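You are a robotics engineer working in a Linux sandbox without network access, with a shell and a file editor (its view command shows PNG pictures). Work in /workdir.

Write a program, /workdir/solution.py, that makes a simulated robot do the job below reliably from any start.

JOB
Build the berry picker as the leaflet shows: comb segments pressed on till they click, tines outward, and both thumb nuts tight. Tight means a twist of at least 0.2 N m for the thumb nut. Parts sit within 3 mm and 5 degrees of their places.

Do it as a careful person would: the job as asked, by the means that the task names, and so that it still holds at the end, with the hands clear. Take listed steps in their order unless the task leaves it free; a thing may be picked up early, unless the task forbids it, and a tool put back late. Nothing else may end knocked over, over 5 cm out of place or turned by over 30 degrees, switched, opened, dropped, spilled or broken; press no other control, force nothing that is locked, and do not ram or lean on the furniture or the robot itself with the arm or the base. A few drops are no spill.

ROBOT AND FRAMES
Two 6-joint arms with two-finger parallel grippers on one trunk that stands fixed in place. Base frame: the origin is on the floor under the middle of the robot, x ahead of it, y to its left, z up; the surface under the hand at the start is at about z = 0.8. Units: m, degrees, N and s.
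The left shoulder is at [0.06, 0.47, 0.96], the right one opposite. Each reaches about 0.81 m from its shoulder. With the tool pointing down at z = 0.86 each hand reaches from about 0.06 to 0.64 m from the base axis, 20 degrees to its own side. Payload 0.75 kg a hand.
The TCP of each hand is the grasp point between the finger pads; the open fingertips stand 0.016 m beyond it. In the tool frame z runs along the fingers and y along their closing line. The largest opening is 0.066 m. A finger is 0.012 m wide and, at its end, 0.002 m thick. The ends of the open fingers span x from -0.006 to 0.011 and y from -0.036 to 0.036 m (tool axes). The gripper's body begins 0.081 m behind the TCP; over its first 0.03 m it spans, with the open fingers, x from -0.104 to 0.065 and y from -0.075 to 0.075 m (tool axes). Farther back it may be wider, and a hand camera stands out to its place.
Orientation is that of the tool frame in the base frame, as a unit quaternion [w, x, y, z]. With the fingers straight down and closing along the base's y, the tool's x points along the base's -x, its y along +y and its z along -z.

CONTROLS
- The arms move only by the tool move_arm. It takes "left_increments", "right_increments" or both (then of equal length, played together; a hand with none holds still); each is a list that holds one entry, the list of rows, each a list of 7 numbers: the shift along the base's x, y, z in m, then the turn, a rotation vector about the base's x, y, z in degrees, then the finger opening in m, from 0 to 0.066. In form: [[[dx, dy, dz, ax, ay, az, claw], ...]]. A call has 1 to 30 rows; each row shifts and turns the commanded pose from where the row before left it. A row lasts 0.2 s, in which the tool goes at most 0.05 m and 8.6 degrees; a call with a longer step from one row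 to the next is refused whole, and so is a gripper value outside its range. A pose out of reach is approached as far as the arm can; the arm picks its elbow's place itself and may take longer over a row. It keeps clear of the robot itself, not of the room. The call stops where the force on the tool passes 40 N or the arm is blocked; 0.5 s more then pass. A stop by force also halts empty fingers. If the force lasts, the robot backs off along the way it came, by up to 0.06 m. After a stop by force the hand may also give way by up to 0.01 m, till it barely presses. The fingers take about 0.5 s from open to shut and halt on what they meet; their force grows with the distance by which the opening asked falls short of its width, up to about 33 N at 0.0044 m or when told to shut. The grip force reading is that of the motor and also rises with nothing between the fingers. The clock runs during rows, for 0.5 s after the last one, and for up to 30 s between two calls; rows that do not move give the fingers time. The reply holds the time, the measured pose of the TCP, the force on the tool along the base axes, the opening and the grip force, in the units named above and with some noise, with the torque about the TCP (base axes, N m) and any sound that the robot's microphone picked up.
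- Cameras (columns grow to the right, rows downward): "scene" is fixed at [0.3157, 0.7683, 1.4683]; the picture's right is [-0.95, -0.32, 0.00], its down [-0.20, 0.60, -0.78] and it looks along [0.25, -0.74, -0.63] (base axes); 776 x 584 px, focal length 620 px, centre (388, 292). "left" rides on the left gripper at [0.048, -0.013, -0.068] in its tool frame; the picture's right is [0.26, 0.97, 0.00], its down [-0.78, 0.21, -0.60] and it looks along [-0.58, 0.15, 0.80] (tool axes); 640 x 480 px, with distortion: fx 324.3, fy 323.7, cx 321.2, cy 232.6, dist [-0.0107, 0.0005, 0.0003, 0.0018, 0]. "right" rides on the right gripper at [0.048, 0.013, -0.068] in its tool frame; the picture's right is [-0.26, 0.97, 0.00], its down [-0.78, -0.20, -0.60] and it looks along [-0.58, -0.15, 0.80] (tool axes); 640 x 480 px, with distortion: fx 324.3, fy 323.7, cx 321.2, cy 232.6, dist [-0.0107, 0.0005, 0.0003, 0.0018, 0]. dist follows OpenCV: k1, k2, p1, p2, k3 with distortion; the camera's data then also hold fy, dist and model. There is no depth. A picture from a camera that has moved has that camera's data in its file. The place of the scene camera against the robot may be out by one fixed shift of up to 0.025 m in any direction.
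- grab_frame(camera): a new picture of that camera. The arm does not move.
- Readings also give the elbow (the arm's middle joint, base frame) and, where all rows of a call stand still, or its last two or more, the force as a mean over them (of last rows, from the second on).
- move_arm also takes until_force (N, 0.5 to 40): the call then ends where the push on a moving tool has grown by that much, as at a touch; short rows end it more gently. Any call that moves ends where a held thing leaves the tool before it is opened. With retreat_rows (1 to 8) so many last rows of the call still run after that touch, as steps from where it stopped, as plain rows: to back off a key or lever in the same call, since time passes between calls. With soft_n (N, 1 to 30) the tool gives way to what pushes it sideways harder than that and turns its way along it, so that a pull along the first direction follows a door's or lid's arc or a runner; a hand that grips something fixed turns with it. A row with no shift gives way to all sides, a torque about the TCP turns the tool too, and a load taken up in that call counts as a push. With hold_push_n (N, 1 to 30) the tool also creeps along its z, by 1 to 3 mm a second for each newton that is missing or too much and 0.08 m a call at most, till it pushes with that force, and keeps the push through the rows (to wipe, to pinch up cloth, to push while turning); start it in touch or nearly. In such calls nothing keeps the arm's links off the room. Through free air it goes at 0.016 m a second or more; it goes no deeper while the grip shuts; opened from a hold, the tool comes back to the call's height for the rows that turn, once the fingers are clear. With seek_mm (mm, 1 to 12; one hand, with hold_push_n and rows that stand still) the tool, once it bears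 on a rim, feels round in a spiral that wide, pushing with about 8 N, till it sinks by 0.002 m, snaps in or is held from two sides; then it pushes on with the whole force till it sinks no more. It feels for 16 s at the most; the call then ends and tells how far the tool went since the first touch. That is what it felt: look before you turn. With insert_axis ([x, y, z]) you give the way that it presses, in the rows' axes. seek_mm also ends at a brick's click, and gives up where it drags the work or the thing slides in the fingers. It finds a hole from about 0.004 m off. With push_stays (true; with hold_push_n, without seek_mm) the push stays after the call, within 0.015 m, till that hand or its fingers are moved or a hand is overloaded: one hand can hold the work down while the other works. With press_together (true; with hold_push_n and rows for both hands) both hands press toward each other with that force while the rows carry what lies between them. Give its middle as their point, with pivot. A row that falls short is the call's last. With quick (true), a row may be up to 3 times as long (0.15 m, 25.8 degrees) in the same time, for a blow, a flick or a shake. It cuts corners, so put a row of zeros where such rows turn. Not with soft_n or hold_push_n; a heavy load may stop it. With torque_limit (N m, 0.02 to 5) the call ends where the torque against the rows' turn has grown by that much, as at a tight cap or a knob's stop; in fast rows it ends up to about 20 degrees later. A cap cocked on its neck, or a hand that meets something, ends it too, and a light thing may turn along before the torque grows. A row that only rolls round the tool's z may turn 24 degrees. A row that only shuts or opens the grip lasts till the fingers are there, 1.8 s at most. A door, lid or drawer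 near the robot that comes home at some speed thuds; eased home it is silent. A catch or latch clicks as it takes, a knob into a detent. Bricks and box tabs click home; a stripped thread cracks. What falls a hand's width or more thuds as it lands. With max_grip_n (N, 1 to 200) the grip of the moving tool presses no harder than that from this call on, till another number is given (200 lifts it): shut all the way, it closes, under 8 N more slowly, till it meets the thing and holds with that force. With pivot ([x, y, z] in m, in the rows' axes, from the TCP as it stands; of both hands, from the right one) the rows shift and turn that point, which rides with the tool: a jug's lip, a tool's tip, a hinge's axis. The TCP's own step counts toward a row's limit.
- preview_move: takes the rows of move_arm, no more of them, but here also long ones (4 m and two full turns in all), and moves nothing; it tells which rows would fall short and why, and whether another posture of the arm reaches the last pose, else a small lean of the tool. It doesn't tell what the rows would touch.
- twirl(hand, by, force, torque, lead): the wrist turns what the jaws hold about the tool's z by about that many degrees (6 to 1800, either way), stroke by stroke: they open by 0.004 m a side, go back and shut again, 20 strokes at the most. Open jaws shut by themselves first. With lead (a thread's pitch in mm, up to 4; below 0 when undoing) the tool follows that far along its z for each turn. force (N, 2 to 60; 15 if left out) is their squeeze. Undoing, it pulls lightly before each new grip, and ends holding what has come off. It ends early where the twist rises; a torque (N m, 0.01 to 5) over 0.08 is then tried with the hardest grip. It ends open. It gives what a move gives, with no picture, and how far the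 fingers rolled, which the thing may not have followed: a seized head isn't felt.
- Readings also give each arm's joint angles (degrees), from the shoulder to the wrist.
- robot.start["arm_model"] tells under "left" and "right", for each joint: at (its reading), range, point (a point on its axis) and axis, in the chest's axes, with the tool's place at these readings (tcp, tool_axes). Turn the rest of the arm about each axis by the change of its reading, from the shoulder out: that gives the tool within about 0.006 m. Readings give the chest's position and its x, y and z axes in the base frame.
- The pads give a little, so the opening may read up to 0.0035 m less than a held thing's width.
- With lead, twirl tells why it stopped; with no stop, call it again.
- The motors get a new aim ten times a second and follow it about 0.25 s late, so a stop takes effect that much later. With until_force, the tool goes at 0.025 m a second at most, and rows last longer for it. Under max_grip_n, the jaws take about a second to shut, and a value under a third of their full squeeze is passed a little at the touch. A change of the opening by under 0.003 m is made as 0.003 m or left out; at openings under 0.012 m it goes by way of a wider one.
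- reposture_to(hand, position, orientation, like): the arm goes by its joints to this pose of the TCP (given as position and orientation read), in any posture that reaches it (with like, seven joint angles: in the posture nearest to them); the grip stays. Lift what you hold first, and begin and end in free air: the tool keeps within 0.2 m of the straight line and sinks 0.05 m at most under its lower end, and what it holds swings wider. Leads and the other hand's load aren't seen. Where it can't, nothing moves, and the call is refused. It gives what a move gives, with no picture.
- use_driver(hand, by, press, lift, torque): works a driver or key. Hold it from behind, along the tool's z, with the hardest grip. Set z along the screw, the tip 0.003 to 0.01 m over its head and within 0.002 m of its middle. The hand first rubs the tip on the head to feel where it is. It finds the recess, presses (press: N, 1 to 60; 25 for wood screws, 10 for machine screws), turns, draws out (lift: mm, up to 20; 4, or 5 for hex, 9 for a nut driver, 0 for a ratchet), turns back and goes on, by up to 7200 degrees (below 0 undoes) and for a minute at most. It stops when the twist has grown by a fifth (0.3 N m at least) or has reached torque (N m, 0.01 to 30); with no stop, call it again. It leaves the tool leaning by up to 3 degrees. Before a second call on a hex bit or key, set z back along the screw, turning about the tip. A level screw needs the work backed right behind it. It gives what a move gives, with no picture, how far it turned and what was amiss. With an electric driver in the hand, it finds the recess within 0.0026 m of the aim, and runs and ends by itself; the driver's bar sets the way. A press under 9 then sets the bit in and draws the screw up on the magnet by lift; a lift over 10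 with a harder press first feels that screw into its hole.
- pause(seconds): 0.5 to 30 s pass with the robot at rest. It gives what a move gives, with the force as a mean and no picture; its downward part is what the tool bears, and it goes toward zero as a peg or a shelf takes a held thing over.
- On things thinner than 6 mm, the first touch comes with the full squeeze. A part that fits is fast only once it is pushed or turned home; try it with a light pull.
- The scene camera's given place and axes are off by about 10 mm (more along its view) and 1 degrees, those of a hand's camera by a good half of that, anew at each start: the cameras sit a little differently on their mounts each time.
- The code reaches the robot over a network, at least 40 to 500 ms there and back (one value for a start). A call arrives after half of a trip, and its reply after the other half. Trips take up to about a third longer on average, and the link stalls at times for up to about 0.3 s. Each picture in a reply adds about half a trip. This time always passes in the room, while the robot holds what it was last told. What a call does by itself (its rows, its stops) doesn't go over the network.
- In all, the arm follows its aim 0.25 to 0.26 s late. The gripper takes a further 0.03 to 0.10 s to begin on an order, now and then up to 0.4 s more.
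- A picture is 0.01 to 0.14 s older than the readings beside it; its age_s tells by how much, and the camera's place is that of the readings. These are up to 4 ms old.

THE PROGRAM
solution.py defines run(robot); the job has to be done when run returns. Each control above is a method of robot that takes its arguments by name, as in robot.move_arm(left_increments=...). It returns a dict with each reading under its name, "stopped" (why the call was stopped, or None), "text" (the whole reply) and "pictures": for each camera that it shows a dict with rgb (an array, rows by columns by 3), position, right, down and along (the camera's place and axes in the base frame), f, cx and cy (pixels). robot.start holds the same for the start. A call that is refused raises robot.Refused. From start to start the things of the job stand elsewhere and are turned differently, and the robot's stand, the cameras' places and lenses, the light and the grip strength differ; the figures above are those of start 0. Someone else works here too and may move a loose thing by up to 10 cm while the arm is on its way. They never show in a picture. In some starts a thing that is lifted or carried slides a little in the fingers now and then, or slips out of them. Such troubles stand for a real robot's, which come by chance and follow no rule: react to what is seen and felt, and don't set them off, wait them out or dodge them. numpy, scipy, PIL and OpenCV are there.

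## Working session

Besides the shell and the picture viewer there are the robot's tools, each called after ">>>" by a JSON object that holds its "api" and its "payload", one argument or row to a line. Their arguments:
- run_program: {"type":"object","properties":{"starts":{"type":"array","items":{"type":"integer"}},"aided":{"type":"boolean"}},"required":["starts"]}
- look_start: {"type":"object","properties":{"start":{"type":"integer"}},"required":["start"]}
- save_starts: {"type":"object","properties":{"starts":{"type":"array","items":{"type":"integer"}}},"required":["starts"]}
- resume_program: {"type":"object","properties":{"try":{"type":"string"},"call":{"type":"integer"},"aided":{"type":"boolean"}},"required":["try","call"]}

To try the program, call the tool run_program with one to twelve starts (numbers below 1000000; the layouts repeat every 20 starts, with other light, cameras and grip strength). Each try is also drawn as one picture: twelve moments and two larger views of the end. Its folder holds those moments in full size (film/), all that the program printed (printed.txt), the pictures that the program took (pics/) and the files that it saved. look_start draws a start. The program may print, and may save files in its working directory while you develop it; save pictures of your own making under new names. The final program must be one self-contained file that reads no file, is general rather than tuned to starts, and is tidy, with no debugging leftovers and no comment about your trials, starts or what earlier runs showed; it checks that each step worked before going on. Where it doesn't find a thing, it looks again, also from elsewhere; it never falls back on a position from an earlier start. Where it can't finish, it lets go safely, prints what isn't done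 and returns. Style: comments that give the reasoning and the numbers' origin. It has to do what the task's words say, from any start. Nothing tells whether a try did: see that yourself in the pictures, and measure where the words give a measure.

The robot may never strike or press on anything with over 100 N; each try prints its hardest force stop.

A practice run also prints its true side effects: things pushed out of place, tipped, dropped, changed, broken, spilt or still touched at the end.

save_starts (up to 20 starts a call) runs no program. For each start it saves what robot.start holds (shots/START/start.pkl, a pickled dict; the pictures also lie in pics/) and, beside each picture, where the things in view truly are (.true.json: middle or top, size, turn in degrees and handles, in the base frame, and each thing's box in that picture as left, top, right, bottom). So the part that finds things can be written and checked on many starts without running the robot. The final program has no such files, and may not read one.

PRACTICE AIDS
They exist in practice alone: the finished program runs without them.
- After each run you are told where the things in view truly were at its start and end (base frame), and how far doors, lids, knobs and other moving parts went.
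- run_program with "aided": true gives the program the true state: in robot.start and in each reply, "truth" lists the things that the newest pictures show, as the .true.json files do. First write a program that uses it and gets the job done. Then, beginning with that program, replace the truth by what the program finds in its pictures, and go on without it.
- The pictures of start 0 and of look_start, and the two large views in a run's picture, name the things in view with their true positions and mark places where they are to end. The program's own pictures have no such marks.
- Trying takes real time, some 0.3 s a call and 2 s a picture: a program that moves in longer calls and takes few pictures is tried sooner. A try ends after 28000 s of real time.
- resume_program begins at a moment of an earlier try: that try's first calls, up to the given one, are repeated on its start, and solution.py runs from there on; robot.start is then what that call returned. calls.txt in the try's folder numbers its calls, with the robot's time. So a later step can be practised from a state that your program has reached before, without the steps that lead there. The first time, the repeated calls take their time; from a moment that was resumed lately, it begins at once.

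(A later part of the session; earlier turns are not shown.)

```bash
cd /workdir && cat src/g_bench.py
```

```text
# ---------------------------------------------------------------------------
# What is where: keeping track of the parts in the hands' pictures.
# ---------------------------------------------------------------------------
# Shares of edge points met. A part in its place gives 0.45 to 0.8, in deep shade down to 0.3;
# a wrong place gives 0.2, seldom more.
GOOD_FIT, FAIR_FIT = 0.45, 0.28
SEARCH_FIT = 0.37       # the best of many wrong places scores higher than a single one
STOCK = dict({kind: len(seats) for kind, seats in SEATS.items()}, board=1)
# Where each hand looks straight down, on its own side of the floor: together they see all of the board twice.
SURVEY = np.array([(0.1, 0.18, 0), (-0.1, 0.12, 0), (-0.08, 0.32, 0), (0.08, 0.3, 0)])
EVERYWHERE = (0, 0), (0.3, 0.52)    # middle and half size of the board, with a margin


class Bench:
    def __init__(self, robot):
        self.robot = robot
        self.arms = [Arm(robot, 'left'), Arm(robot, 'right')]
        self.floor, self.board = Part('floor', np.eye(4)), None
        self.parts = [self.floor]
        self.floor_seen = self.floor.T
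        self.chance = np.random.default_rng(0)
        for arm in self.arms:   # till the floor is found, the work frame is where both hands reach well
            arm.base = pose((-0.45, 0, -0.81))

    def besides(self, *parts):
        return [p for p in self.parts if p not in parts and all(p is not arm.load for arm in self.arms)]

    def built(self):
        return [p for p in self.parts if p.seat is not None]

    def loose(self, *kinds):
        return [p for p in self.besides() if p.kind in (kinds or SEATS) and p.seat is None]

    def free_seats(self, kind):
        return [pose(np.array(seat) * MM) for seat in SEATS[kind][sum(p.kind == kind for p in self.built()):]]

    def lacking(self, kind):
        return STOCK[kind] - sum(p.kind == kind for p in self.parts)

    def assembly(self):
        """The floor with all that is built on it, as one shape."""
        shape = Shape()
        shape.add(self.floor.shape, np.eye(4))
        for part in self.built():
            shape.add(part.shape, part.seat)
        return shape.done()

    def move_floor(self, T):
        self.floor.T = flat(*T[:2, 3], 0, yaw_of(T))
        for part in self.built():
            part.T = self.floor.T @ part.seat

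    def in_the_way(self, arm, picture, shape, T, leave_out):
        """The things that may hide some of a shape at T (camera's axes), as fit wants them."""
        back = inv(arm.tool_at(picture.q) @ arm.lens())
        things = [(p.shape, back @ p.T) for p in self.besides(*leave_out) if p.kind not in ('board', 'surroundings')]
        if arm.load and arm.load not in leave_out:
            things.append((arm.load.shape, inv(arm.lens()) @ arm.hold))
        middle = apply(T, shape.middle)

        def may_hide(other, U):
            at = apply(U, other.middle)
            share = np.clip(at @ middle / (middle @ middle), 0, 1)
            return np.linalg.norm(at - share * middle) < other.span + share * shape.span
        return [thing for thing in things if may_hide(*thing)]

    def sight(self, arm, picture, shape, T, doubt, leave_out):
        """Fits a shape that is expected at T. Adds to the fit its pose in the work frame: as this
        arm sees it from here (seen), and with the camera's share of the difference taken off (true)."""
        guess, both = arm.expect(picture.q, T), doubt + arm.doubt_of(picture.q, T)
        found = fit(picture, shape, guess, both, self.in_the_way(arm, picture, shape, guess, leave_out))
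        step = between(guess, found.T)
        found.seen, found.true = nudge(T, step), nudge(T, doubt @ np.linalg.solve(both, step))
        return found

    def sight_floor(self, arm, picture):
        """Follows the floor, which lies loose, with what is built on it. Returns its pose as this
        arm sees it from here; if it is all but hidden, as it was last seen."""
        shape, built, fits = self.assembly(), self.built(), []
        for shift in (1.5, 6):
            doubt = spread((shift, shift, 0.01), (0.01, 0.01, shift / 2))
            fits.append(self.sight(arm, picture, shape, self.floor.T, doubt, [self.floor, *built]))
            note('floor', fits[-1], between(self.floor.T, fits[-1].seen))
            if fits[-1].score > GOOD_FIT:
                break
        found = fits[-1] if fits[-1].score > fits[0].score + 0.08 else fits[0]
        # A wide search that comes back to the same place vouches for a poor score.
        agreed = np.linalg.norm(fits[0].T[:3, 3] - fits[-1].T[:3, 3]) < 1 * MM
        if found.score > FAIR_FIT - 0.05 * agreed and found.firm >= 40:
            self.floor_seen = found.seen
            self.move_floor(found.true)
        elif found.firm >= 100:
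            raise Missing(self.floor)
        return self.floor_seen

    def sight_loose(self, arm, picture, part, doubt):
        """Follows a part that lies about, give or take doubt in mm and degrees.
        Returns its pose as this arm sees it."""
        found = self.sight(arm, picture, part.shape, part.T, lying_doubt(part.T, doubt, doubt), [part])
        note(part.kind, found, between(part.T, found.seen))
        if found.score < FAIR_FIT:
            raise Missing(part)
        part.T = found.true
        return found.seen

    def sight_load(self, arm, picture):
        """Checks how the part sits between the fingers; tells whether it has been seen there.

        One camera tells little along its line of sight, so the hold found at the picking stands
        until the part has plainly slid down the pads or turned on them."""
        pads = pose(TIP - Z * 6 * MM)
        roll = 3.0 if arm.load.kind in ('gate', 'lid') else 0.3      # these two are held by round bars
        # The small parts are too light to turn on the pads by themselves.
        handicap = 0.03 if arm.load.kind in ('comb', 'nut') and not arm.pressed else 0.001

        def fit_at(hold, shift, turn):
            A = adjoint(inv(hold) @ pads)
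            doubt = A @ spread((shift, 0.15, shift), (roll, turn, 0.3)) @ A.T
            return fit(picture, arm.load.shape, inv(arm.lens()) @ hold, doubt, tries=2)

        kept, down = fit_at(arm.taken, 0.3, 0.4), -arm.tool[2, :3] * (1, 0, 1)
        others = [fit_at(shifted(arm.taken, down * way * MM), 1.2, 0.5) for way in range(-6, 22, 3)]
        others += [fit_at(pads @ pose(turn=rot(Y * angle * DEG)) @ inv(pads) @ arm.taken, 1.0, 2.5)
                   for angle in range(-45, 46, 5) if angle and handicap * abs(angle) < 0.4]
        for other in others:
            other.score *= min(other.count / max(kept.count, 1), 1)
            other.score -= handicap * abs(rotvec(arm.lens() @ other.T @ inv(arm.taken))[1]) / DEG
        slid = max(others, key=lambda other: other.score)
        note('held ' + arm.load.kind, kept, between(inv(arm.lens()) @ arm.taken, kept.T))
        if slid.score > max(kept.score + 0.1, 0.4):
            note('     SLID', slid, between(inv(arm.lens()) @ arm.taken, slid.T))
            arm.hold = arm.taken = arm.lens() @ slid.T
        elif kept.score > FAIR_FIT:
            arm.hold = arm.lens() @ kept.T
        return max(kept.score, slid.score) > FAIR_FIT

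    def go(self, arm, q):
        """Takes an arm to joint angles q round all that is known to stand about."""
        for other in self.arms:
            if other is not arm and np.abs(other.q - other.park).max() > 5 * DEG:
                self.travel(other, other.park)
        self.travel(arm, q)

    def travel(self, arm, q):
        arm.bias = np.zeros(6)
        way = plan_way(arm, q, self.besides())
        if way is None:
            raise Trouble('no free way for the %s arm' % arm.name)
        if not arm.follow(way, rest=2):
            raise Trouble('the %s arm was stopped on its way' % arm.name)

    def look(self, arm, target, offset, up=0.35):
        """A picture of a point from an offset to it, or from as near there as the arm reaches."""
        inward = unit((apply(arm.footing(), arm.shoulder) - target) * (1, 1, 0))
        for shift in (*np.arange(0, 0.21, 0.02), -0.05, -0.1):
            q = viewpoint(arm, target, target + offset + inward * shift, self.besides(), up)
            if q is not None:
                self.go(arm, q)
                return arm.photo()
        return None

    def look_aslant(self, arm, distance, heading, elevation, target=Z * 0.02):
        """heading counts in degrees from the arm's shoulder toward the robot's middle."""
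        inward = unit((apply(arm.footing(), arm.shoulder) - target) * (1, 1, 0))
        level = rot(Z * -arm.sign * heading * DEG) @ inward
        return self.look(arm, target, distance * (level * np.cos(elevation * DEG) + Z * np.sin(elevation * DEG)))

    def learn_fingers(self, arm, picture):
        """The fingers in a picture tell where the camera sits on the hand."""
        picture.free[:] = True
        guess, doubt = arm.expect(None, np.eye(4)), arm.doubt_of(None, np.eye(4))
        found = fit(picture, make_blades(picture.gap), guess, doubt)
        found = fit(picture, make_blades(picture.gap), found.T, doubt / 10 + ARM_NOISE)
        note('blades', found, between(guess, found.T))
        if found.score > 0.4:
            arm.learn(None, np.eye(4), found)
        arm.mask_fingers(picture)
        picture.camera = arm.tool_at(picture.q) @ arm.lens()

    def learn_floor(self, arm, picture):
        found = fit(picture, self.floor.shape, arm.expect(picture.q, self.floor.T), arm.doubt_of(picture.q, self.floor.T))
        note('learn floor', found, between(arm.expect(picture.q, self.floor.T), found.T))
        if found.score < GOOD_FIT or found.count < 150:
            return False
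        arm.learn(picture.q, self.floor.T, found)
        return True

    def find_floor(self, arm, picture):
        """Searches a picture for the floor, and ties the arm's work frame to it."""
        self.learn_fingers(arm, picture)
        fits = []
        for _, T in Overhead([picture], (0, 0), (0.35, 0.5)).search(self.floor.shape, 0, 4):
            for quarter in range(4):     # its outline is all but square; the pegs tell its front
                guess = inv(picture.camera) @ T @ flat(0, 0, 0, quarter * np.pi / 2)
                sight = unit(inv(guess)[:3, 3])
                doubt = spread(3, 3)
                doubt[:3, :3] += np.outer(sight, sight) * (15 * MM) ** 2
                found = fit(picture, self.floor.shape, guess, doubt)
                fits.append(fit(picture, self.floor.shape, found.T, doubt / 4))
        found = max(fits, key=lambda f: f.score * min(f.count, 300))
        say('   floor search', np.array([f.score for f in fits]), found.count)
        if found.score < GOOD_FIT or found.count < 150:
            return False
        T = picture.camera @ found.T
        arm.base = inv(flat(*T[:3, 3], yaw_of(T))) @ arm.base
        arm.learn(picture.q, np.eye(4), found)
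        return True

    def calibrate(self, arm):
        """Learns an arm's errors from views of the floor all round. Returns the pictures."""
        unlearnt = arm.base, arm.errors, arm.doubt
        for heading, aside in ((20, 0), (-30, 0), (50, 0), (0, 0.2), (0, -0.2), (10, 0)):
            (arm.base, arm.errors, arm.doubt), arm.sightings = unlearnt, []
            pictures, agreed = [self.look_aslant(arm, 0.32, heading, 58, Y * aside)], 0
            if not pictures[0] or not self.find_floor(arm, pictures[0]):
                continue
            for i, view in enumerate(((-10, 38), (-60, 42), (40, 38), (85, 45))):
                arm.grip = OPEN if i % 2 else 0.04
                picture = self.look_aslant(arm, 0.25, *view)
                if picture:
                    self.learn_fingers(arm, picture)
                    agreed += self.learn_floor(arm, picture)
                    pictures.append(picture)
                if i == 1 and not agreed:
                    break
            if agreed >= 2:
                return pictures
        raise Trouble('the floor of the picker is nowhere to be seen')

    def arm_for(self, target):
        """The nearer of the empty hands, opened so that it sees as much as it can."""
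        arm = min((arm for arm in self.arms if not arm.load),
                  key=lambda arm: np.linalg.norm(apply(arm.footing(), arm.shoulder) - target))
        arm.grip = OPEN
        return arm

    def look_down(self, target, arm=None):
        """A picture from above. No two are taken from quite the same place, so that a second
        look has other shadows and glare."""
        offset = Z * 0.34 + self.chance.uniform(-0.02, 0.02, 3)
        return self.look(arm or self.arm_for(target), target * (1, 1, 0), offset, up=0.1)

    def confirm(self, pictures, shape, T, leave_out=(), doubt=3.0):
        """Fits a guess in the three pictures that show it best. Returns its score and its pose."""
        def worth(picture):
            guess = inv(picture.camera) @ T
            others = self.in_the_way(picture.arm, picture, shape, guess, leave_out)
            return len(visible_edges(picture, shape, guess, others)[0]) * picture.camera[2, 3] / (guess[:3, 3] ** 2).sum()
        worths = np.array([worth(picture) for picture in pictures])
        views = [pictures[i] for i in np.argsort(-worths)[:3] if worths[i] > 0.4 * worths.max()]
        scores = []
        for picture, shift in [(p, doubt) for p in views[:1]] + [(p, 0.7) for p in views[::-1]]:
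            turn = shift * MM / max(shape.span, 0.06) / DEG
            found = self.sight(picture.arm, picture, shape, T, lying_doubt(T, shift, turn), leave_out)
            scores.append(found.score)
            T = found.true if found.score > FAIR_FIT else T
        return np.mean(scores[1:] or [0]), T

    def claim_edges(self, picture):
        """Marks the known parts' edges, so that a search does not take them for another part's."""
        for part in [self.floor, *self.built(), *self.loose()]:
            T = inv(picture.camera) @ part.T
            others = self.in_the_way(picture.arm, picture, part.shape, T, [part])
            for pixel, normal in zip(*visible_edges(picture, part.shape, T, others)[2:4]):
                ends = np.rint(pixel + np.outer((-3, 3), normal[::-1] * (1, -1))).astype(int).tolist()
                cv2.line(picture.claimed, *ends, 1, 3)

    def is_free(self, shape, T):
        return not any(overlap(shape, T, p.shape, p.T) for p in self.besides() if p.kind not in ('board', 'rack'))

    def guesses(self, overhead, kind, rest, height):
        """Where a thing may lie in a given way at about a given height, the likeliest first."""
        for likely, T in overhead.search(rest.shape, height, 40, 1 if rest.quarters else SYMMETRY[kind]):
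            T[2, 3] = 0
            if kind == 'board' or not self.board:
                poses = [T]
            elif kind in SLOTS and not rest.quarters and overhead.may_be_slot(T @ SLOTS[kind]):
                poses = [shifted(T, -Z * SLOTS[kind][2, 3])]
            else:
                poses = [T, resting(rest.shape, T, [self.board]), resting(rest.shape, T, self.besides())]
            for i, U in enumerate(poses):
                is_new = not any(np.allclose(U, other, atol=1 * MM) for other in poses[:i])
                if is_new and abs(U[2, 3] - height) < 10 * MM and self.is_free(rest.shape, U):
                    yield likely, U

    def finds_of(self, overhead, kind, fallen):
        """Places where a kind of thing seems to be, as (merit, kind, pose). It stands in a rack, on
        the board or on the table; if it may have fallen, it lies any way up, also on other things."""
        heights = [4] if kind in SLOTS else [0] if kind == 'board' else [0, -12]
        if fallen and kind != 'board':
            heights = [0, -12, 12] + [80] * (kind == 'nut')
        finds = []
        for rest, height in itertools.product(rests_of(kind)[:None if fallen else 1], heights):
            for likely, guess in itertools.islice(self.guesses(overhead, kind, rest, height * MM), self.lacking(kind) + 4):
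                score, T = self.confirm(overhead.pictures, SHAPES[kind], guess @ rest.T)
                if FAIR_FIT < score < GOOD_FIT:
                    again = self.confirm(overhead.pictures, SHAPES[kind], T, doubt=6.0)
                    score, T = again if again[0] > score + 0.05 else (score, T)
                if score > SEARCH_FIT and overhead.has_its_colour(kind, T):
                    oddness = 0.04 * bool(rest.quarters) + 0.08 * (guess[2, 3] > 7 * MM)
                    finds.append((score + likely / 2 - oddness, kind, T))
                    say('         cand', kind, '%.2f %.2f' % (score, likely), (T[:3, 3] / MM).round(), round(tilt_of(T) / DEG))
        return finds

    def discover(self, pictures, middle, half, fallen=True, hints=()):
        """Searches pictures for the things that are not accounted for; hints are (kind, pose) of
        places to try as well. A side and a back look much alike, so all kinds compete for each place."""
        overhead = Overhead(pictures, middle, half)
        for picture in pictures:
            self.claim_edges(picture)
        for kinds in (['board'], SEATS):
            finds = [(*find, False) for kind in filter(self.lacking, kinds) for find in self.finds_of(overhead, kind, fallen)]
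            for kind, guess in (hint for hint in hints if hint[0] in kinds):
                score, T = self.confirm(pictures, SHAPES[kind], guess, doubt=1.0)
                finds += [(score + 0.25, kind, T, True)] * bool(score > SEARCH_FIT and overhead.has_its_colour(kind, T))
            for merit, kind, T, hinted in sorted(finds, key=lambda find: -find[0]):
                if self.lacking(kind) and (hinted or self.is_free(SHAPES[kind], T)):
                    say('found', kind, '%.2f' % merit, (T[:3, 3] / MM).round(), round(yaw_of(T) / DEG), round(tilt_of(T) / DEG))
                    self.take_in(Part(kind, T))
                else: say('      no', kind, '%.2f' % merit, (T[:3, 3] / MM).round(), round(yaw_of(T) / DEG), round(tilt_of(T) / DEG))

    def take_in(self, part):
        self.parts.append(part)
        if part.kind == 'board':
            self.board, part.T = part, flat(*part.T[:2, 3], 0, wrap(2 * yaw_of(part.T)) / 2)
            self.parts.append(Part('surroundings', part.T))
        elif part.kind in SLOTS and 3 * MM < part.T[2, 3] < 7.5 * MM and tilt_of(part.T) < 10 * DEG:
            rack = Part('rack', part.T @ SLOTS[part.kind])
            self.parts = [p for p in self.parts
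                          if p.kind != 'rack' or np.linalg.norm(p.T[:3, 3] - rack.T[:3, 3]) > 0.03] + [rack]

    def get_ready(self):
        """Finds the floor, learns both arms' errors by it, and takes stock."""
        pictures = []
        for arm in self.arms:
            arm.anchor(arm.park)
        for arm in self.arms:
            arm.base = self.arms[0].footing()
            pictures += self.calibrate(arm)
            arm.grip = OPEN
            for target in SURVEY * (1, -arm.sign, 1):
                picture = self.look_down(target, arm)
                if picture:
                    self.learn_floor(arm, picture)
                    pictures.append(picture)
        for picture in pictures:
            picture.camera = picture.arm.tool_at(picture.q) @ picture.arm.lens()
        self.discover(pictures, *EVERYWHERE, fallen=False)
        for _ in range(2):
            if any(map(self.lacking, STOCK)):
                self.survey()
        if not self.board:
            raise Trouble('the board is nowhere to be seen')

    def search(self, pictures, middle, half, hints=()):
        """Like discover, but each find has to stand up to two looks from nearby and aslant,
        which also tell best which way up it lies."""
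        known, examined = list(self.parts), []
        for rounds_left in (2, 1, 0):
            self.parts = list(known)
            self.discover(pictures, middle, half, hints=hints)
            places = [apply(p.T, p.shape.middle) for p in self.loose() if p not in known]
            places = [at for at in places if all(np.linalg.norm(at - other) > 0.04 for other in examined)]
            if not (places and rounds_left):
                return
            examined += places
            pictures = pictures + [picture for at in places for picture in self.look_closely(at)]

    def look_closely(self, at):
        return list(filter(None, [self.look_aslant(self.arm_for(at), 0.19, heading, 52, at) for heading in (-50, 50)]))

    def look_over(self, targets):
        pictures = list(filter(None, map(self.look_down, targets)))
        if not pictures:
            raise Trouble('no hand can look there')
        return pictures

    def look_around(self, T):
        return self.look_over([T[:3, 3] + rot(Z * angle * DEG) @ X * 0.05 for angle in (60, 180, 300)])

    def survey(self):
        """Looks all over the board, checks the loose parts' places, and searches for what lacks."""
        pictures = self.look_over([target * (1, side, 1) + self.chance.uniform(-0.04, 0.04, 3)
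                                   for side in (1, -1) for target in SURVEY])
        for part in self.loose():
            score, part.T = self.confirm(pictures, part.shape, part.T, [part])
            if score < FAIR_FIT:
                self.parts.remove(part)
        self.search(pictures, *EVERYWHERE)

    def find_floor_again(self):
        pictures, shape = self.look_around(self.floor.T), self.assembly()
        guesses = [T for _, T in Overhead(pictures, self.floor.T[:2, 3], (0.26, 0.26)).search(shape, 0, 6)]
        score, T = max((self.confirm(pictures, shape, T, [self.floor, *self.built()]) for T in [self.floor.T, *guesses]),
                       key=lambda find: find[0])
        say('floor again', score, between(self.floor.T, T) / SC)
        if score < FAIR_FIT:
            raise Missing(self.floor)
        self.move_floor(T)
        self.floor.lost, self.floor_seen = False, self.floor.T

    def find_again(self, part):
        """Searches for a part round the place where it was, and then everywhere. It may also be
        there still, or have dropped into its seat."""
        self.parts.remove(part)
        hints = [(part.kind, T) for T in [part.T] + [self.floor.T @ seat for seat in self.free_seats(part.kind)[:1]]]
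        self.search(self.look_around(part.T), part.T[:2, 3], (0.22, 0.22), hints)
        if self.lacking(part.kind):
            self.survey()
```

```bash
cd /workdir && cat src/d_arm.py
```

```text
# ---------------------------------------------------------------------------
# The arms. Joints are (waist, shoulder, elbow, forearm roll, wrist pitch, tool roll).
# Poses are kept in the work frame: that of the picker's floor where it was first seen.
# ---------------------------------------------------------------------------
UPPER = np.array([0.06, 0.0, 0.3])      # shoulder to elbow at rest, from arm_model
FOREARM, HAND = 0.3, 0.1998             # elbow to wrist, wrist to TCP
DOWN = np.diag([-1.0, 1.0, -1.0])       # the tool pointing down, its camera toward the robot
TIP = np.array([3.3, 0, 16]) * MM       # middle of the fingertips' edge in the tool frame
OPEN = 0.066
# A joint's aim has to lead it by the sag to carry the arm, and by the band on top of that to
# overcome its friction. Measured by stepping the arms to and fro, with the wrist 0.5 m out;
# the shoulder's figures grow with that distance, by the last two (per m).
SAG = np.array([0, -1.24, -0.52, 0, 0, 0]) * DEG
BAND = np.array([0.35, 0.70, 0.43, 0.12, 0.14, 0.26]) * DEG
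SAG_GROWTH, BAND_GROWTH = -3.2 * DEG, 1.4 * DEG
STIFFNESS = np.array([75, 150, 185, 38, 40, 25])    # N m for a radian of lead, from the same steps
# What is unknown about an arm before it has seen anything, as standard deviations after the
# manual's figures: six joint zeros, the camera's place on the hand, the robot's place.
ARM_DOUBT = np.r_[np.array([1, 1, 1, 2.5, 2.5, 4]) * DEG, [7 * MM] * 3, [0.6 * DEG] * 3,
                  np.array([15, 15, 8]) * MM, np.array([0.4, 0.4, 2]) * DEG]
# What these 18 numbers leave unexplained of a well-seen pose.
ARM_NOISE = spread(0.3, 0.1)


def finger_pieces(gap):
    """Corners (mm, tool frame) of the fingers' blades and of their thick roots."""
    blade = [(x, y, 16) for x in (-1.7, 8.3) for y in (0, 1.6)]
    neck = [(x, y, -25) for x in (-16.4, 16.4) for y in (4.1, 19.7)]
    root = [(x, y, z) for x in (-26, 26) for y in (4.1, 30) for z in (-43, -81)]
    return [(np.array(piece) + (0, gap / MM / 2, 0)) * (1, side, 1)
            for piece in (blade + neck, neck + root) for side in (-1, 1)]


def make_blades(gap):
    s = Shape()
    for piece in finger_pieces(gap)[:2]:
        s.lump(piece, BLACK, pitch=1.5)
    return s.done()


@functools.lru_cache(None)
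def make_hand(gap):
    """All that rides with the tool, as one hand's camera shows the other hand."""
    s = Shape()
    for piece in finger_pieces(gap):
        s.lump(piece, BLACK, pitch=4)
    s.box((-30, 27), (-75, 75), (-102, -81), BLACK, 8)       # the fingers' rail
    s.box((27, 64), (-25, 25), (-88, -60), BLACK, 8)         # the camera on its stalk
    s.box((-104, -30), (-23, 23), (-135, -97), BLACK, 8)     # the bracket opposite
    s.box((-32, 32), (-32, 32), (-230, -102), BLACK, 15)     # the wrist
    return s.done()


def glide(A, B, shift=10 * MM, turn=4 * DEG):
    """Poses on the straight way from A to B, in steps no longer than given."""
    way, swing = B[:3, 3] - A[:3, 3], rotvec(B @ inv(A))
    count = int(max(np.linalg.norm(way) / shift, np.linalg.norm(swing) / turn)) + 1
    return np.array([pose(A[:3, 3] + way * s, rot(swing * s) @ A[:3, :3])
                     for s in np.arange(1, count + 1) / count])


def joint_line(a, b):
    """Rows from a to b at about 0.2 m/s."""
    count = int(np.max(np.abs(b - a) / (np.array([4, 4, 5, 7, 7, 8]) * DEG))) + 1
    return list(np.linspace(a, b, count + 1)[1:])


class Trouble(Exception):
    """A step that did not work."""


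class Missing(Trouble):
    """Marks a part as lost, so that it is searched for before the next attempt."""

    def __init__(self, part, what='is not where it was'):
        super().__init__('the %s %s' % (part.kind, what))
        part.lost = True


class Arm:
    def __init__(self, robot, name):
        self.robot, self.name = robot, name
        self.sign = -1 if name == 'left' else 1
        start = robot.start
        self.shoulder = np.add(start['chest position'], start['arm_model'][name]['point'][1])
        self.base = np.eye(4)
        self.errors, self.doubt, self.sightings = np.zeros(18), np.diag(ARM_DOUBT ** 2), []
        self.grip, self.load, self.carry = OPEN, None, None
        self.pressed = self.clicked = False     # whether the load has met the picker, and clicked
        self.hold = self.taken = None       # the load's pose in the tool frame: now, and when it was taken
        self.park = self.solve(pose((0.22, -self.sign * 0.33, 1.12), DOWN))     # high, by its own shoulder
        self.take_readings(start)
        self.mount = inv(self.chain(self.q)) @ Picture(start['pictures'][name]).told
        # The joints' aims, the way each last moved (-1, 0, 1), and the lead that was found missing.
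        self.aim, self.way, self.bias = self.q, np.zeros(6), np.zeros(6)
        self.shunned = []       # postures in which the present step has gone wrong

    # ----- kinematics -----
    def chain(self, q, joints=False):
        """The tool's pose for joint angles q as the motors reckon it (and elbow and wrist)."""
        upper = rot(Z * self.sign * q[0]) @ rot(Y * q[1])
        fore = upper @ rot(Y * q[2])
        wrist = fore @ rot(Z * self.sign * q[3]) @ rot(Y * q[4])
        elbow_at = self.shoulder + upper @ UPPER
        wrist_at = elbow_at + fore[:, 2] * FOREARM
        T = pose(wrist_at + wrist[:, 2] * HAND, wrist @ rot(Z * self.sign * q[5]))
        return (T, elbow_at, wrist_at) if joints else T

    def solve(self, T):
        """The inverse of chain, elbow up; T may be a stack of poses."""
        w = T[..., :3, 3] - HAND * T[..., :3, 2] - self.shoulder
        upper, crank = np.linalg.norm(UPPER), np.arctan2(UPPER[0], UPPER[2])
        heading = np.arctan2(w[..., 1], w[..., 0])
        bend = np.arccos(np.clip(((w ** 2).sum(-1) - upper ** 2 - FOREARM ** 2) / (2 * upper * FOREARM), -1, 1))
        lift = (np.arctan2(np.hypot(w[..., 0], w[..., 1]), w[..., 2])
                - np.arctan2(FOREARM * np.sin(bend), upper + FOREARM * np.cos(bend)))
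        fore = Rotation.from_euler('ZY', np.stack([heading, lift + bend], -1).reshape(-1, 2)).as_matrix()
        M = np.swapaxes(fore, 1, 2).reshape(T[..., :3, :3].shape) @ T[..., :3, :3]
        return np.stack([self.sign * heading, lift - crank, bend + crank,
                         self.sign * np.arctan2(M[..., 1, 2], M[..., 0, 2]),
                         np.arccos(np.clip(M[..., 2, 2], -1, 1)),
                         self.sign * np.arctan2(M[..., 2, 1], -M[..., 2, 0])], -1)

    def footing(self, errors=None):
        """The robot's base frame in the work frame."""
        return nudge(np.eye(4), (self.errors if errors is None else errors)[12:]) @ self.base

    def tool_at(self, q, errors=None):
        """Where the tool truly is when the motors read q."""
        errors = self.errors if errors is None else errors
        return self.footing(errors) @ self.chain(q + errors[:6])

    def lens(self, errors=None):
        """Where the camera truly is in the tool frame."""
        return nudge(self.mount, (self.errors if errors is None else errors)[6:12])

    def joints_for(self, T):
        return self.solve(inv(self.footing()) @ T) - self.errors[:6]

    @property
    def tool(self):
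        return self.tool_at(self.q)

    # ----- learning the arm's errors from pictures -----
    def expect(self, q, T, errors=None):
        """A pose in the camera's axes: of the work frame at joint angles q, else of the tool."""
        camera = self.lens(errors) if q is None else self.tool_at(q, errors) @ self.lens(errors)
        return inv(camera) @ T

    def slopes(self, q, T):
        here = self.expect(q, T)
        return np.array([between(here, self.expect(q, T, self.errors + step)) for step in np.eye(18) * 1e-5]).T / 1e-5

    def doubt_of(self, q, T):
        J = self.slopes(q, T)
        return J @ self.doubt @ J.T + ARM_NOISE

    def learn(self, q, T, found):
        """Takes in that a thing at the known pose T was found thus in a picture."""
        damp = np.linalg.inv(np.eye(6) + found.info @ ARM_NOISE)
        self.sightings.append((q, T, found.T, damp @ found.info, damp @ found.pull))
        for _ in range(3):
            info = np.diag(ARM_DOUBT ** -2.0)
            pull = -info @ self.errors
            for q, T, seen, weight, lean in self.sightings:
                J = self.slopes(q, T)
                info += J.T @ weight @ J
                pull += J.T @ (lean - weight @ between(seen, self.expect(q, T)))
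            self.doubt = np.linalg.inv(info)
            self.errors = self.errors + self.doubt @ pull

    # ----- moving -----
    def aim_for(self, q, way):
        farther = np.hypot(*(self.chain(q, joints=True)[2] - self.shoulder)[:2]) - 0.5
        aim = q + SAG + way * BAND + self.bias
        aim[1] += farther * (SAG_GROWTH + way[1] * BAND_GROWTH)
        return aim

    def take_readings(self, reply):
        w, x, y, z = reply[self.name + '_orientation']
        self.q = self.solve(pose(reply[self.name + '_position'], Rotation.from_quat([x, y, z, w]).as_matrix()))
        self.gap = reply[self.name + '_finger_gap']
        self.reply = self.listen(reply)

    def listen(self, reply):
        sounds = reply.get('text', '').partition('heard')[2]
        self.clicked |= 'snap' in sounds or 'click' in sounds
        return reply

    def check_load(self):
        """Even the thinnest part, the gate, keeps the fingers 3 mm apart."""
        if self.load and self.gap < 1.2 * MM:
            part, self.load, self.grip = self.load, None, 0.02
            part.T = self.tool @ self.hold
            raise Missing(part, 'has slipped out of the fingers')

    def anchor(self, q):
        """Goes to q by absolute pose, after which the commanded pose is known exactly."""
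        T = self.chain(q)
        x, y, z, w = Rotation.from_matrix(T[:3, :3]).as_quat()
        try:
            self.take_readings(self.robot.reposture_to(
                hand=self.name, position=T[:3, 3].tolist(), orientation=[w, x, y, z],
                like=np.insert(q / DEG, 2, 0).tolist()))
            self.aim = np.array(q)
            if self.reply['stopped']: say('ANCHOR STOPPED', brief(self.reply))
        except self.robot.Refused as e:
            say('ANCHOR REFUSED', e)
            self.play([q] * 2)
        self.way = np.zeros(6)
        self.check_load()

    def play(self, aims):
        """Sends joint aims as rows; tells whether all of them were played."""
        rows, last = [], self.chain(self.aim)
        for T in map(self.chain, aims):
            for step in glide(last, T, 49 * MM, 8.5 * DEG):
                rows.append([*(step[:3, 3] - last[:3, 3]), *rotvec(step @ inv(last)) / DEG, self.grip])
                last = step
        rows = np.round(rows, 6).tolist()
        for i in range(0, len(rows), 30):
            try:
                self.take_readings(self.robot.move_arm(**{self.name + '_increments': [rows[i:i + 30]]}))
                cut_short = self.reply['stopped'] or any('out of reach' in key for key in self.reply)
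                if cut_short: say('STOPPED', brief(self.reply), self.reply[self.name + '_wrist_force'])
            except self.robot.Refused as e:
                say('REFUSED', e)
                cut_short = True
            if cut_short:
                self.aim = self.q
                return False
        self.aim = np.array(aims[-1])
        return True

    def send(self, aims):
        """Like play. A stop leaves the commanded pose unknown, so the arm is anchored where it is."""
        played = self.play(aims)
        if not played:
            self.anchor(self.aim_for(self.q, np.zeros(6)))
        self.check_load()
        return played

    def jacobian(self, q, point=(0, 0, 0)):
        """How a point of the tool shifts and the tool turns, in the work frame, with each joint."""
        here = self.tool_at(q)
        near = [self.tool_at(q + step) for step in np.eye(6) * 1e-5]
        return np.array([np.r_[apply(T, point) - apply(here, point), rotvec(T @ inv(here))] for T in near]).T / 1e-5

    def aims_along(self, path):
        last, aims = self.q, []
        for q in path:
            moves = np.abs(q - last) > 0.05 * DEG
            self.way = np.where(moves, np.sign(q - last), self.way)
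            last = np.where(moves, q, last)
            aims.append(self.aim_for(last, self.way))
        return aims

    def follow(self, path, rest=1):
        """Takes the joints along a path, each aim leading by the joint's band."""
        aims = self.aims_along(path)
        return self.send(aims + aims[-1:] * rest)

    def line(self, T, shift=15 * MM, turn=6 * DEG, rest=1):
        return self.follow(self.joints_for(glide(self.tool, T, shift, turn)), rest)

    def ramp(self, T, point, drift=(0, 0), roll=0.03 * DEG):
        """The way down to T, as a function that gives the tool's pose at a height above it.

        A joint at rest may be anywhere within its band, but one that slides trails its aim by a
        known amount. So the tool also tilts a little as it comes down, about a point of its own,
        just enough to keep the waist and the elbow sliding (by roll and 0.06 degrees a mm).
        drift is a sideways offset for each unit of height, to pass a neighbour."""
        J, up = self.jacobian(self.joints_for(T), point), np.r_[drift, 1]
        plain = np.linalg.solve(J, np.r_[up, 0, 0, 0])
        rates = plain[0] + np.copysign(roll / MM, plain[0]), min(plain[2], -0.06 * DEG / MM)
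        tilt = J[3:] @ np.linalg.solve(np.vstack([J[[0, 1, 2, 5]], np.eye(6)[[0, 2]]]), np.r_[up, 0, rates])
        pivot = apply(T, point)

        def at(height):
            turn = rot(tilt * max(height, 0))
            return pose(pivot - turn @ pivot + (up if height > 0 else Z) * height, turn) @ T
        return at

    def sliding(self, ramp):
        return np.sign(self.joints_for(ramp(1 * MM)) - self.joints_for(ramp(3 * MM)))

    def poise(self, ramp, height):
        """Goes to a height on a ramp. Rows add up small errors, so it ends by absolute pose."""
        top = ramp(height)
        if np.linalg.norm(top[:3, 3] - self.tool[:3, 3]) > 4 * MM:
            self.line(top, shift=8 * MM, rest=0)
        self.anchor(self.aim_for(self.joints_for(top), -self.sliding(ramp)))

    def step_down(self, ramp, height):
        """A step of about a centimetre down a ramp. Made in one go, it repeats to 0.3 mm;
        in slow rows the joints would stick and slip."""
        self.anchor(self.aim_for(self.joints_for(ramp(height)), self.sliding(ramp)))
        self.way = self.sliding(ramp)

    def ease_down(self, ramp, top, bottom):
        """Down a ramp at 15 mm/s, to set a part on what will bear it."""
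        self.way = self.sliding(ramp)
        aims = [self.aim_for(self.joints_for(ramp(h)), self.way)
                for h in np.linspace(top, bottom, int(abs(top - bottom) / (3 * MM)) + 2)]
        return self.send(aims + aims[-1:] * 2)

    def adapt(self, T, gain=0.7):
        """After a free slide to T. Some of the miss is chance, so not all of it is made good."""
        if abs(self.tool[2, 3] - T[2, 3]) < 6 * MM:
            self.bias = np.clip(self.bias + gain * (self.joints_for(T) - self.q), -1.5 * DEG, 1.5 * DEG)

    def lead_for(self, q, force, point):
        """What the aims need to press straight down. A command that merely lay lower would push
        sideways as well, so each joint gets the lead for its share of the load."""
        return self.jacobian(q, point)[:3].T @ (-Z * force) / STIFFNESS

    def push(self, force, point):
        """Presses down from where the tool is."""
        lead = self.lead_for(self.q, force, point)
        self.way = np.where(np.abs(lead) > 0.2 * BAND, np.sign(lead), 0)
        return self.send(np.linspace(self.aim, self.aim_for(self.q, self.way) + lead, 4)[[1, 2, 3, 3, 3]])

    def relax(self):
        self.way = np.zeros(6)
        return self.send(np.linspace(self.aim, self.aim_for(self.q, self.way), 3)[[1, 2, 2]])

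    # ----- seeing -----
    def photo(self):
        picture = Picture(self.listen(self.robot.grab_frame(camera=self.name))['pictures'][self.name])
        picture.q, picture.gap = self.solve(picture.told @ inv(self.mount)), self.gap
        picture.arm, picture.camera = self, self.tool_at(picture.q) @ self.lens()
        self.mask_fingers(picture)
        return picture

    def mask_fingers(self, picture, margin=3):
        mask = np.zeros(picture.free.shape, np.uint8)
        for piece in finger_pieces(picture.gap):
            # Points all over the piece, as some of its corners lie behind the lens.
            share = np.linspace(0, 1, 9)[:, None, None, None]
            points = apply(inv(self.lens()), (piece * share + piece[:, None] * (1 - share)).reshape(-1, 3) * MM)
            points = points[points[:, 2] > 6 * MM]
            pixels = points[:, :2] / points[:, 2:] * picture.f + picture.centre
            cv2.fillConvexPoly(mask, cv2.convexHull(np.round(pixels).astype(np.int32)), 1)
        picture.free = cv2.dilate(mask, np.ones((2 * margin + 1,) * 2, np.uint8)) == 0
```

```bash
cd /workdir && cat src/c_zparts.py && sed -n 1,140p src/e_plan.py
```

```text
# ---------------------------------------------------------------------------
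# The parts, in mm, measured from many views of them. Each has its origin in the
# middle of its underside and the floor's axes: x from the comb to the back, z up.
# ---------------------------------------------------------------------------
PLATE = 9.0          # thickness of the floor and of the handle plate
WALL = 62.0          # height of the sides and the back
ROD_X, ROD_Y, ROD_TOP = 11.5, 61.5, 94.0
COMB_X, COMB_PITCH = -54.0, 18.0
BACK_X, NOTCH_X = 59.0, -30.0


def make_floor():
    s = Shape()
    s.box((-65, 65), (-68, 68), (0, PLATE), WOOD)
    for i, x in itertools.product(range(6), (COMB_X - 5.5, COMB_X + 5.5)):
        stud = (x, (i - 2.5) * COMB_PITCH)
        s.bar(stud, 2, PLATE, PLATE + 10, 2.35, METAL, pitch=4, cone=1.5)
        s.ring(np.r_[stud, PLATE + 10], Z, 1.4, METAL, 4)
    for (x, y), side in itertools.product([(COMB_X, ROD_Y), (50, ROD_Y), (BACK_X, 35)], (-1, 1)):
        s.bar((x, side * y), 2, PLATE, PLATE + 14, 3.0, METAL, cone=1.2)
        s.ring(np.r_[x, side * y, PLATE + 13], Z, 2.9, METAL, 6)
    for side in (-1, 1):
        s.bar((ROD_X, side * ROD_Y), 2, PLATE, ROD_TOP, 2.75, METAL, cone=2)
        s.ring(np.r_[ROD_X, side * ROD_Y, ROD_TOP], Z, 1.9, METAL, 6)
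    return s.done()


def make_comb():
    s = Shape()
    s.box((-11, 11), (-8.5, 8.5), (0, 18), BLACK, pitch=1.5)
    for y in (-4.5, 4.5):
        s.bar((y, 4.0), 0, -87, -11, 1.5, TINE, pitch=4)
    for x in (-5.5, 5.5):
        s.ring(np.r_[x, 0, 0], -Z, 2.6, HOLE, 8)
    return s.done()


def make_bar():
    s = Shape()
    s.prism([(-68, 0), (-55, 0), (-55, 19), (55, 19), (55, 0), (68, 0), (68, 28), (-68, 28)],
            0, -9.8, 9.8, METAL,
            [[(-68, 0), (-55, 0), (-55, 28), (-68, 28)], [(55, 0), (68, 0), (68, 28), (55, 28)],
             [(-68, 19), (68, 19), (68, 28), (-68, 28)]])
    for side in (-1, 1):
        s.ring(np.r_[0, side * ROD_Y, 28], Z, 3.5, HOLE)
        s.ring(np.r_[0, side * ROD_Y, 0], -Z, 3.5, HOLE)
    return s.done()


def make_side():
    s = Shape()
    s.prism([(0, -42), (28.3, -42), (28.3, -65), (41.5, -65), (WALL, -42), (WALL, -35), (53, -35),
             (53, -25), (WALL, -25), (WALL, 65), (0, 65)], 1, -6.5, 6.5, RED,
            [[(0, -42), (53, -42), (53, 65), (0, 65)],
             [(28.3, -65), (41.5, -65), (WALL, -42), (WALL, -35), (28.3, -35)],
             [(28.3, -25), (WALL, -25), (WALL, 65), (28.3, 65)]])
    for x in (ROD_X, 50):
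        s.ring(np.r_[x, 0, WALL], Z, 3.4, HOLE)
        s.ring(np.r_[x, 0, 0], -Z, 3.4, HOLE)
    return s.done()


def make_back():
    s = Shape()
    s.box((-6, 6), (-54, 54), (0, WALL), RED)
    for y in (-35, 35):
        s.ring(np.r_[0, y, WALL], Z, 3.4, HOLE)
    return s.done()


def make_gate():
    s = Shape()
    s.box((-2, 2), (-52, 52), (0, 48), YELLOW)
    s.bar((48, 0), 1, -67, 67, 3.9, YELLOW)
    for side in (-1, 1):
        s.ring(np.r_[0, side * 67, 48], Y * side, 3.9, YELLOW)
    return s.done()


def make_lid():
    """The handle plate."""
    s = Shape()
    s.box((-53.5, 53.5), (-68, 68), (0, PLATE), WOOD)
    for side in (-1, 1):
        s.box(sorted((side * 41.5, side * 50.5)), (-8.5, 8.5), (PLATE, 51), WOOD)
        s.ring(np.r_[0, side * ROD_Y, PLATE], Z, 3.4, HOLE)
        for x in np.arange(-38, 39, 4.0):    # the grip is a barrel, 22 mm across in its middle
            s.edge((x - 1, 0, 41.5), (x + 1, 0, 41.5), X, X, RED, count=1,
                   radius=side * (11.1 - 2.0 * (x / 41.5) ** 2))
    angles = np.arange(8) * np.pi / 4
    s.solid(np.c_[np.cos(angles), np.sin(angles)] * 9.5 + (0, 41.5), 0, -41.5, 41.5)
    return s.done()


def make_nut():
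    s = Shape()
    s.bar((0, 0), 2, 4, 15, 13, YELLOW, pitch=2)
    s.ring(np.r_[0, 0, 16], Z, 12.55, YELLOW, 36)
    s.ring(np.r_[0, 0, 4], -Z, 13, YELLOW, 36)
    s.ring(np.r_[0, 0, 16], Z, 3.05, HOLE, 16)
    s.solid([(-5, -5), (5, -5), (5, 5), (-5, 5)], 2, 0, 4)      # the hub on which it stands
    return s.done()


def make_rack():
    """The half of a rack that holds one thin part."""
    s = Shape()
    s.box((-45, 45), (-22, 22), (0, 18), WOOD, pitch=4)
    return s.done()


def make_space():
    """The room that the picker takes up. Its tines stand out over the board, 11 mm above it."""
    s = Shape()
    s.box((-143, -65), (-52, 52), (-15, 25), TINE, pitch=8)
    s.box((-61, 61), (-64, 64), (0, 100), WOOD, pitch=8)
    return s.done()


def make_board():
    """The work board, with its origin on top."""
    s = Shape()
    s.box((-210, 210), (-380, 380), (-15, 0), BOARD, pitch=12)
    return s.done()


def make_surroundings():
    """What stands round the board and is tall: a grow bag off its left end, the leaflet behind."""
    s = Shape()
    angles = np.arange(20) * np.pi / 10
    for radius, low, high in ((158, -15, 75), (172, 75, 235)):
        s.prism(np.c_[np.cos(angles), np.sin(angles)] * radius + (-16, 581), 2, low, high, BLACK, pitch=25)
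    s.box((235, 400), (-500, 500), (-15, 400), BLACK, pitch=100)
    return s.done()


SHAPES = dict(board=make_board(), surroundings=make_surroundings(),
              floor=make_floor(), comb=make_comb(), bar=make_bar(), side=make_side(),
              back=make_back(), gate=make_gate(), lid=make_lid(), nut=make_nut(),
              rack=make_rack(), space=make_space())


# Where the parts belong on the floor, in the leaflet's order.
SEATS = dict(comb=[(COMB_X, (2.5 - i) * COMB_PITCH, PLATE) for i in range(6)],
             bar=[(COMB_X, 0, PLATE)],
             side=[(0, ROD_Y, PLATE), (0, -ROD_Y, PLATE)],
             back=[(BACK_X, 0, PLATE)],
             gate=[(NOTCH_X, 0, PLATE + 53 + 3.9 - 48)],
             lid=[(ROD_X, 0, PLATE + WALL)],
             nut=[(ROD_X, ROD_Y, 2 * PLATE + WALL), (ROD_X, -ROD_Y, 2 * PLATE + WALL)])
# The way in, from where a part clears its neighbours: x and z from its seat, and a turn about z.
# The back and the gate have little play between the sides, so they go in askew and are squared in there.
WAYS_IN = dict(comb=[(0, 27, 0)], bar=[(0, 32, 0)], side=[(0, 102, 0)], lid=[(0, 40, 0)], nut=[(0, 31, 0)],
               back=[(-22, 74, 28), (-22, 42, 28), (-22, 38, 0), (0, 34, 0)],
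               gate=[(0, 73, 26), (0, 34, 26), (0, 29, 0)])
# Where it has to be threaded on or in: the height above its seat, and the points of it that must hit.
ENTRIES = dict(comb=[(10, [(-11, 0, 0), (11, 0, 0)])],
               bar=[(15, [(0, -ROD_Y, 0), (0, ROD_Y, 0)])],
               side=[(85, [(ROD_X, 0, 0)]), (14, [(50, 0, 0)])],
               back=[(14, [(0, -35, 0), (0, 35, 0)])],
               gate=[(7, [(0, -ROD_Y, 48), (0, ROD_Y, 48)])],
               lid=[(23, [(0, -ROD_Y, 0), (0, ROD_Y, 0)])],
               nut=[(14, [(0, 0, 0)])])
# How many turns about its z leave a part looking the same.
SYMMETRY = dict(board=2, floor=1, comb=1, side=1, bar=2, back=2, gate=2, lid=2, nut=24)
# The thin parts come standing in the slots of racks: a slot's pose in the part's frame.
SLOTS = dict(side=flat(10 * MM, 0, -6 * MM), back=flat(0, 0, -6 * MM, np.pi / 2), gate=flat(0, 0, -6 * MM, np.pi / 2))
# How a part may lie after a fall, as turns in degrees from upright: first the ways from which one
# quarter turn of a hand rights it, then those that take two.
FALLEN = dict(comb=([90 * X, -90 * X, 90 * Y], [180 * X]), bar=([90 * X], [90 * Y, 180 * X]),
              side=([90 * Y], [90 * X, -90 * X, 180 * X]), back=([90 * X], [90 * Y]),
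              gate=([], [90 * Y]), nut=([90 * X], [180 * X]))


class Rest:
    """One way for a part to lie: its pose T over a spot on the board, and its shape so turned."""

    def __init__(self, kind, turn, quarters):
        self.T, self.quarters, self.shape = pose(turn=rot(turn * DEG)), quarters, Shape()
        self.T[:2, 3] = -self.T[:2, 2] * SHAPES[kind].middle[2]
        self.T[2, 3] = -apply(self.T, SHAPES[kind].hull)[:, 2].min() if quarters else 0
        self.shape.add(SHAPES[kind], self.T)
        self.shape.done()


@functools.lru_cache(None)
def rests_of(kind):
    """Upright comes first."""
    return [Rest(kind, turn, quarters)
            for quarters, turns in enumerate(([0 * X], *FALLEN.get(kind, ()))) for turn in turns]


@functools.lru_cache(None)
def twins(kind):
    return np.array([pose(turn=rot(Z * 2 * np.pi * i / SYMMETRY[kind])) for i in range(SYMMETRY[kind])])


def quarters_from_upright(kind, T):
    return max(rests_of(kind), key=lambda rest: ((T @ twins(kind))[:, 2, :3] @ rest.T[2, :3]).max()).quarters

# ---------------------------------------------------------------------------
# Planning: which hand takes a part how, and which way it goes.
# ---------------------------------------------------------------------------
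class Part:
    def __init__(self, kind, T):
        self.kind, self.shape, self.T = kind, SHAPES[kind], T
        self.seat = None        # its pose on the floor, once it is built in
        self.lost = False       # whether it has to be searched for
        self.turns = 0.0        # how far a nut has been screwed on
        self.twist = 0.0        # and how tight, once it is


# Places to pinch, in mm: the closing axis, the width there, a point midway between the pads,
# how far the fingertips reach past that point, and a price for being off the part's middle.
# The tips stay above a comb's tines and above the bar's underside, where the combs will be.
PINCHES = dict(
    comb=[(X, 22, (0, 0, 12.5), 5, 0), (Y, 17, (0, 0, 9), 5, 0.3)],
    bar=[(X, 19.6, (0, y, 25), 4, (y / 40) ** 2) for y in (-40, -20, 0, 20, 40)],
    side=[(Y, 13, (x, 0, z), 10, ((x - 5) / 45) ** 2) for x, z in ((-45, 43), (-12, 51), (0, 51), (28, 51))],
    back=[(X, 12, (0, y, 51), 10, (y / 35) ** 2) for y in (-30, -15, 0, 15, 30)],
    gate=[(X, 7.8, (0, y, 48), 12, (y / 35) ** 2) for y in (-30, -15, 0, 15, 30)],
    lid=[(Y, 22, (x, 0, 41.5), 10, (x / 25) ** 2) for x in (-20, 0, 20)],
    nut=[(X, 26, (0, 0, 10), 6, 0)])
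# More of them, for parts that have fallen over.
LOW_PINCHES = dict(
    comb=[(Z, 18, (0, 0, 9), 8, 0)],
    bar=[(X, 19.6, (0, 0, 22), 4, 1), (Z, 9, (0, 0, 23.5), 7, 0)],
    side=[(Z, WALL, (x, 0, 31), 4, ((x - 5) / 20) ** 2) for x in (-10, 3, 25)] + [(Y, 13, (5, 0, 14), 10, 2)],
    back=[(Z, WALL, (0, y, 31), 4, (y / 20) ** 2) for y in (-18, 0, 18)],
    nut=[(X, 26, (0, 0, 10), 4, 2)])
ELBOW_LEAST = 29 * DEG      # any straighter, and the elbow no longer follows its aim
TILT_MOST = 50 * DEG        # any more, and the camera or the bracket meets the board
STOPOVER_RISE = 0.03
TRAVEL_HEIGHT = 0.08        # over all that may lie about unseen; the racks' walls end at 68 mm


class Grasp:
    """A way to hold a part: the tool's pose in the part's frame."""

    def __init__(self, axis, width, point, depth, price, lean):
        along = rot(axis * lean * DEG) @ (X if axis[2] else -Z)
        turn = np.c_[np.cross(axis, along), axis, along]
        depth -= 4 * abs(np.sin(lean * DEG))   # the tips' edge is 10 mm long, so its corner dips in a lean
        self.T = pose(np.array(point) * MM + along * depth * MM - turn @ TIP, turn)
        self.point, self.width, self.price, self.lean = np.array(point) * MM, width * MM, price, lean
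        self.opening = min(round(self.width + 14 * MM, 3), OPEN)


@functools.lru_cache(None)
def grasps_of(kind):
    """All grasps in which the hand does not run into the part itself."""
    grasps = [Grasp(side * axis, *figures, lean) for axis, *figures in PINCHES[kind] + LOW_PINCHES.get(kind, [])
              for side in (-1, 1) for lean in (*range(-45, 46, 5), *range(60, 301, 15))]
    return [g for g in grasps if clearance(make_hand(g.opening), g.T, SHAPES[kind], np.eye(4)) > 1 * MM]


def strain(arm, tools, tilt_most=TILT_MOST):
    """How ill a stack of tool poses suits an arm; inf if it cannot take them."""
    q = arm.joints_for(tools)
    tilt = np.arccos(np.clip(-tools[..., 2, 2], -1, 1))
    low = np.array([-100 * DEG, -60 * DEG, ELBOW_LEAST, -100 * DEG, 15 * DEG, -168 * DEG])
    high = np.array([100, 66, 145, 100, 121, 168]) * DEG
    cost = (tilt / (22 * DEG)) ** 2 + (np.maximum(50 * DEG - q[..., 2], 0) / (14 * DEG)) ** 2
    for posture in arm.shunned:
        cost = cost + 2.5 * np.exp(-(((q - posture) / (30 * DEG)) ** 2).sum(-1))
    return np.where(((q > low) & (q < high)).all(-1) & (tilt < tilt_most), cost, np.inf)


def room(shape, T, parts):
    return min([clearance(shape, T, part.shape, part.T) for part in parts] + [20 * MM])


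def arm_room(arm, q, gap, parts):
    """The least room round the hand and the forearm at joint angles q."""
    tool, elbow, wrist = arm.chain(q + arm.errors[:6], joints=True)
    footing = arm.footing()
    forearm = apply(footing, np.linspace(elbow, wrist, 8))
    tall = [p.shape.distance(apply(inv(p.T), forearm), 0.1) - 35 * MM for p in parts if p.kind == 'surroundings']
    return min([room(make_hand(gap), footing @ tool, parts), *tall])


class Station:
    """A pose in which a part is picked up or put down, and the poses on its way down to it."""

    def __init__(self, kind, T, parts, way=None):
        self.kind, self.T, self.parts = kind, T, parts
        way = way or [shifted(T, Z * STOPOVER_RISE)]
        self.way = np.array([*way, *glide(way[-1], shifted(T, Z * 10 * MM), 30 * MM)])
        self.known = {}

    def strains(self, arm):
        """For each grasp and each twin pose of the part."""
        holds = twins(self.kind)[None] @ np.array([g.T for g in grasps_of(self.kind)])[:, None]
        return np.max([strain(arm, T @ holds) for T in (self.T, *self.way[:-1:2])], axis=0)

    def best(self, arm, grasp, strains):
        """The least cost of a grasp here, tight places counted in, and the part's twin pose for it."""
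        if (arm, grasp) not in self.known:
            best = np.inf, None
            for i in np.argsort(strains):
                if strains[i] >= best[0]:
                    break
                twin = twins(self.kind)[i]
                cost = strains[i] + self.tightness(arm, grasp.opening, twin @ grasp.T)
                if cost < best[0]:
                    best = cost, self.T @ twin
            self.known[arm, grasp] = best
        return self.known[arm, grasp]

    def tightness(self, arm, opening, hold):
        # The fingertips come near the board and the neighbours by design; the rest of the hand
        # is judged on the way down as well, where it wants more room.
        low = arm_room(arm, arm.joints_for(self.T @ hold), opening, self.parts)
        if low < 0.3 * MM:
            return np.inf
        high = min(arm_room(arm, q, opening, self.parts) for q in arm.joints_for(self.way @ hold))
        return np.inf if high < 2.5 * MM else 0.3 * soft(low, 3 * MM, 0) + 2 * soft(high, 9 * MM, 2 * MM)


class Anywhere:
    """Stands in for a station of which only the way that the part lies is known."""

    def __init__(self, kind, quarters):
        self.kind, self.rests = kind, [rest for rest in rests_of(kind) if rest.quarters == quarters]

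    def strains(self, arm):
        ups = np.vstack([(rest.T @ twins(self.kind))[:, 2, :3] for rest in self.rests])
        return np.where(np.array([-g.T[:3, 2] for g in grasps_of(self.kind)]) @ ups.T > np.cos(TILT_MOST), 0, np.inf)

    def best(self, arm, grasp, strains):
        return strains.min(), None


def way_in(kind, T):
    return [T @ flat(x * MM, 0, z * MM, yaw * DEG) for x, z, yaw in WAYS_IN[kind]]


class Carry:
    """One hand takes a part from one pose to another."""
```

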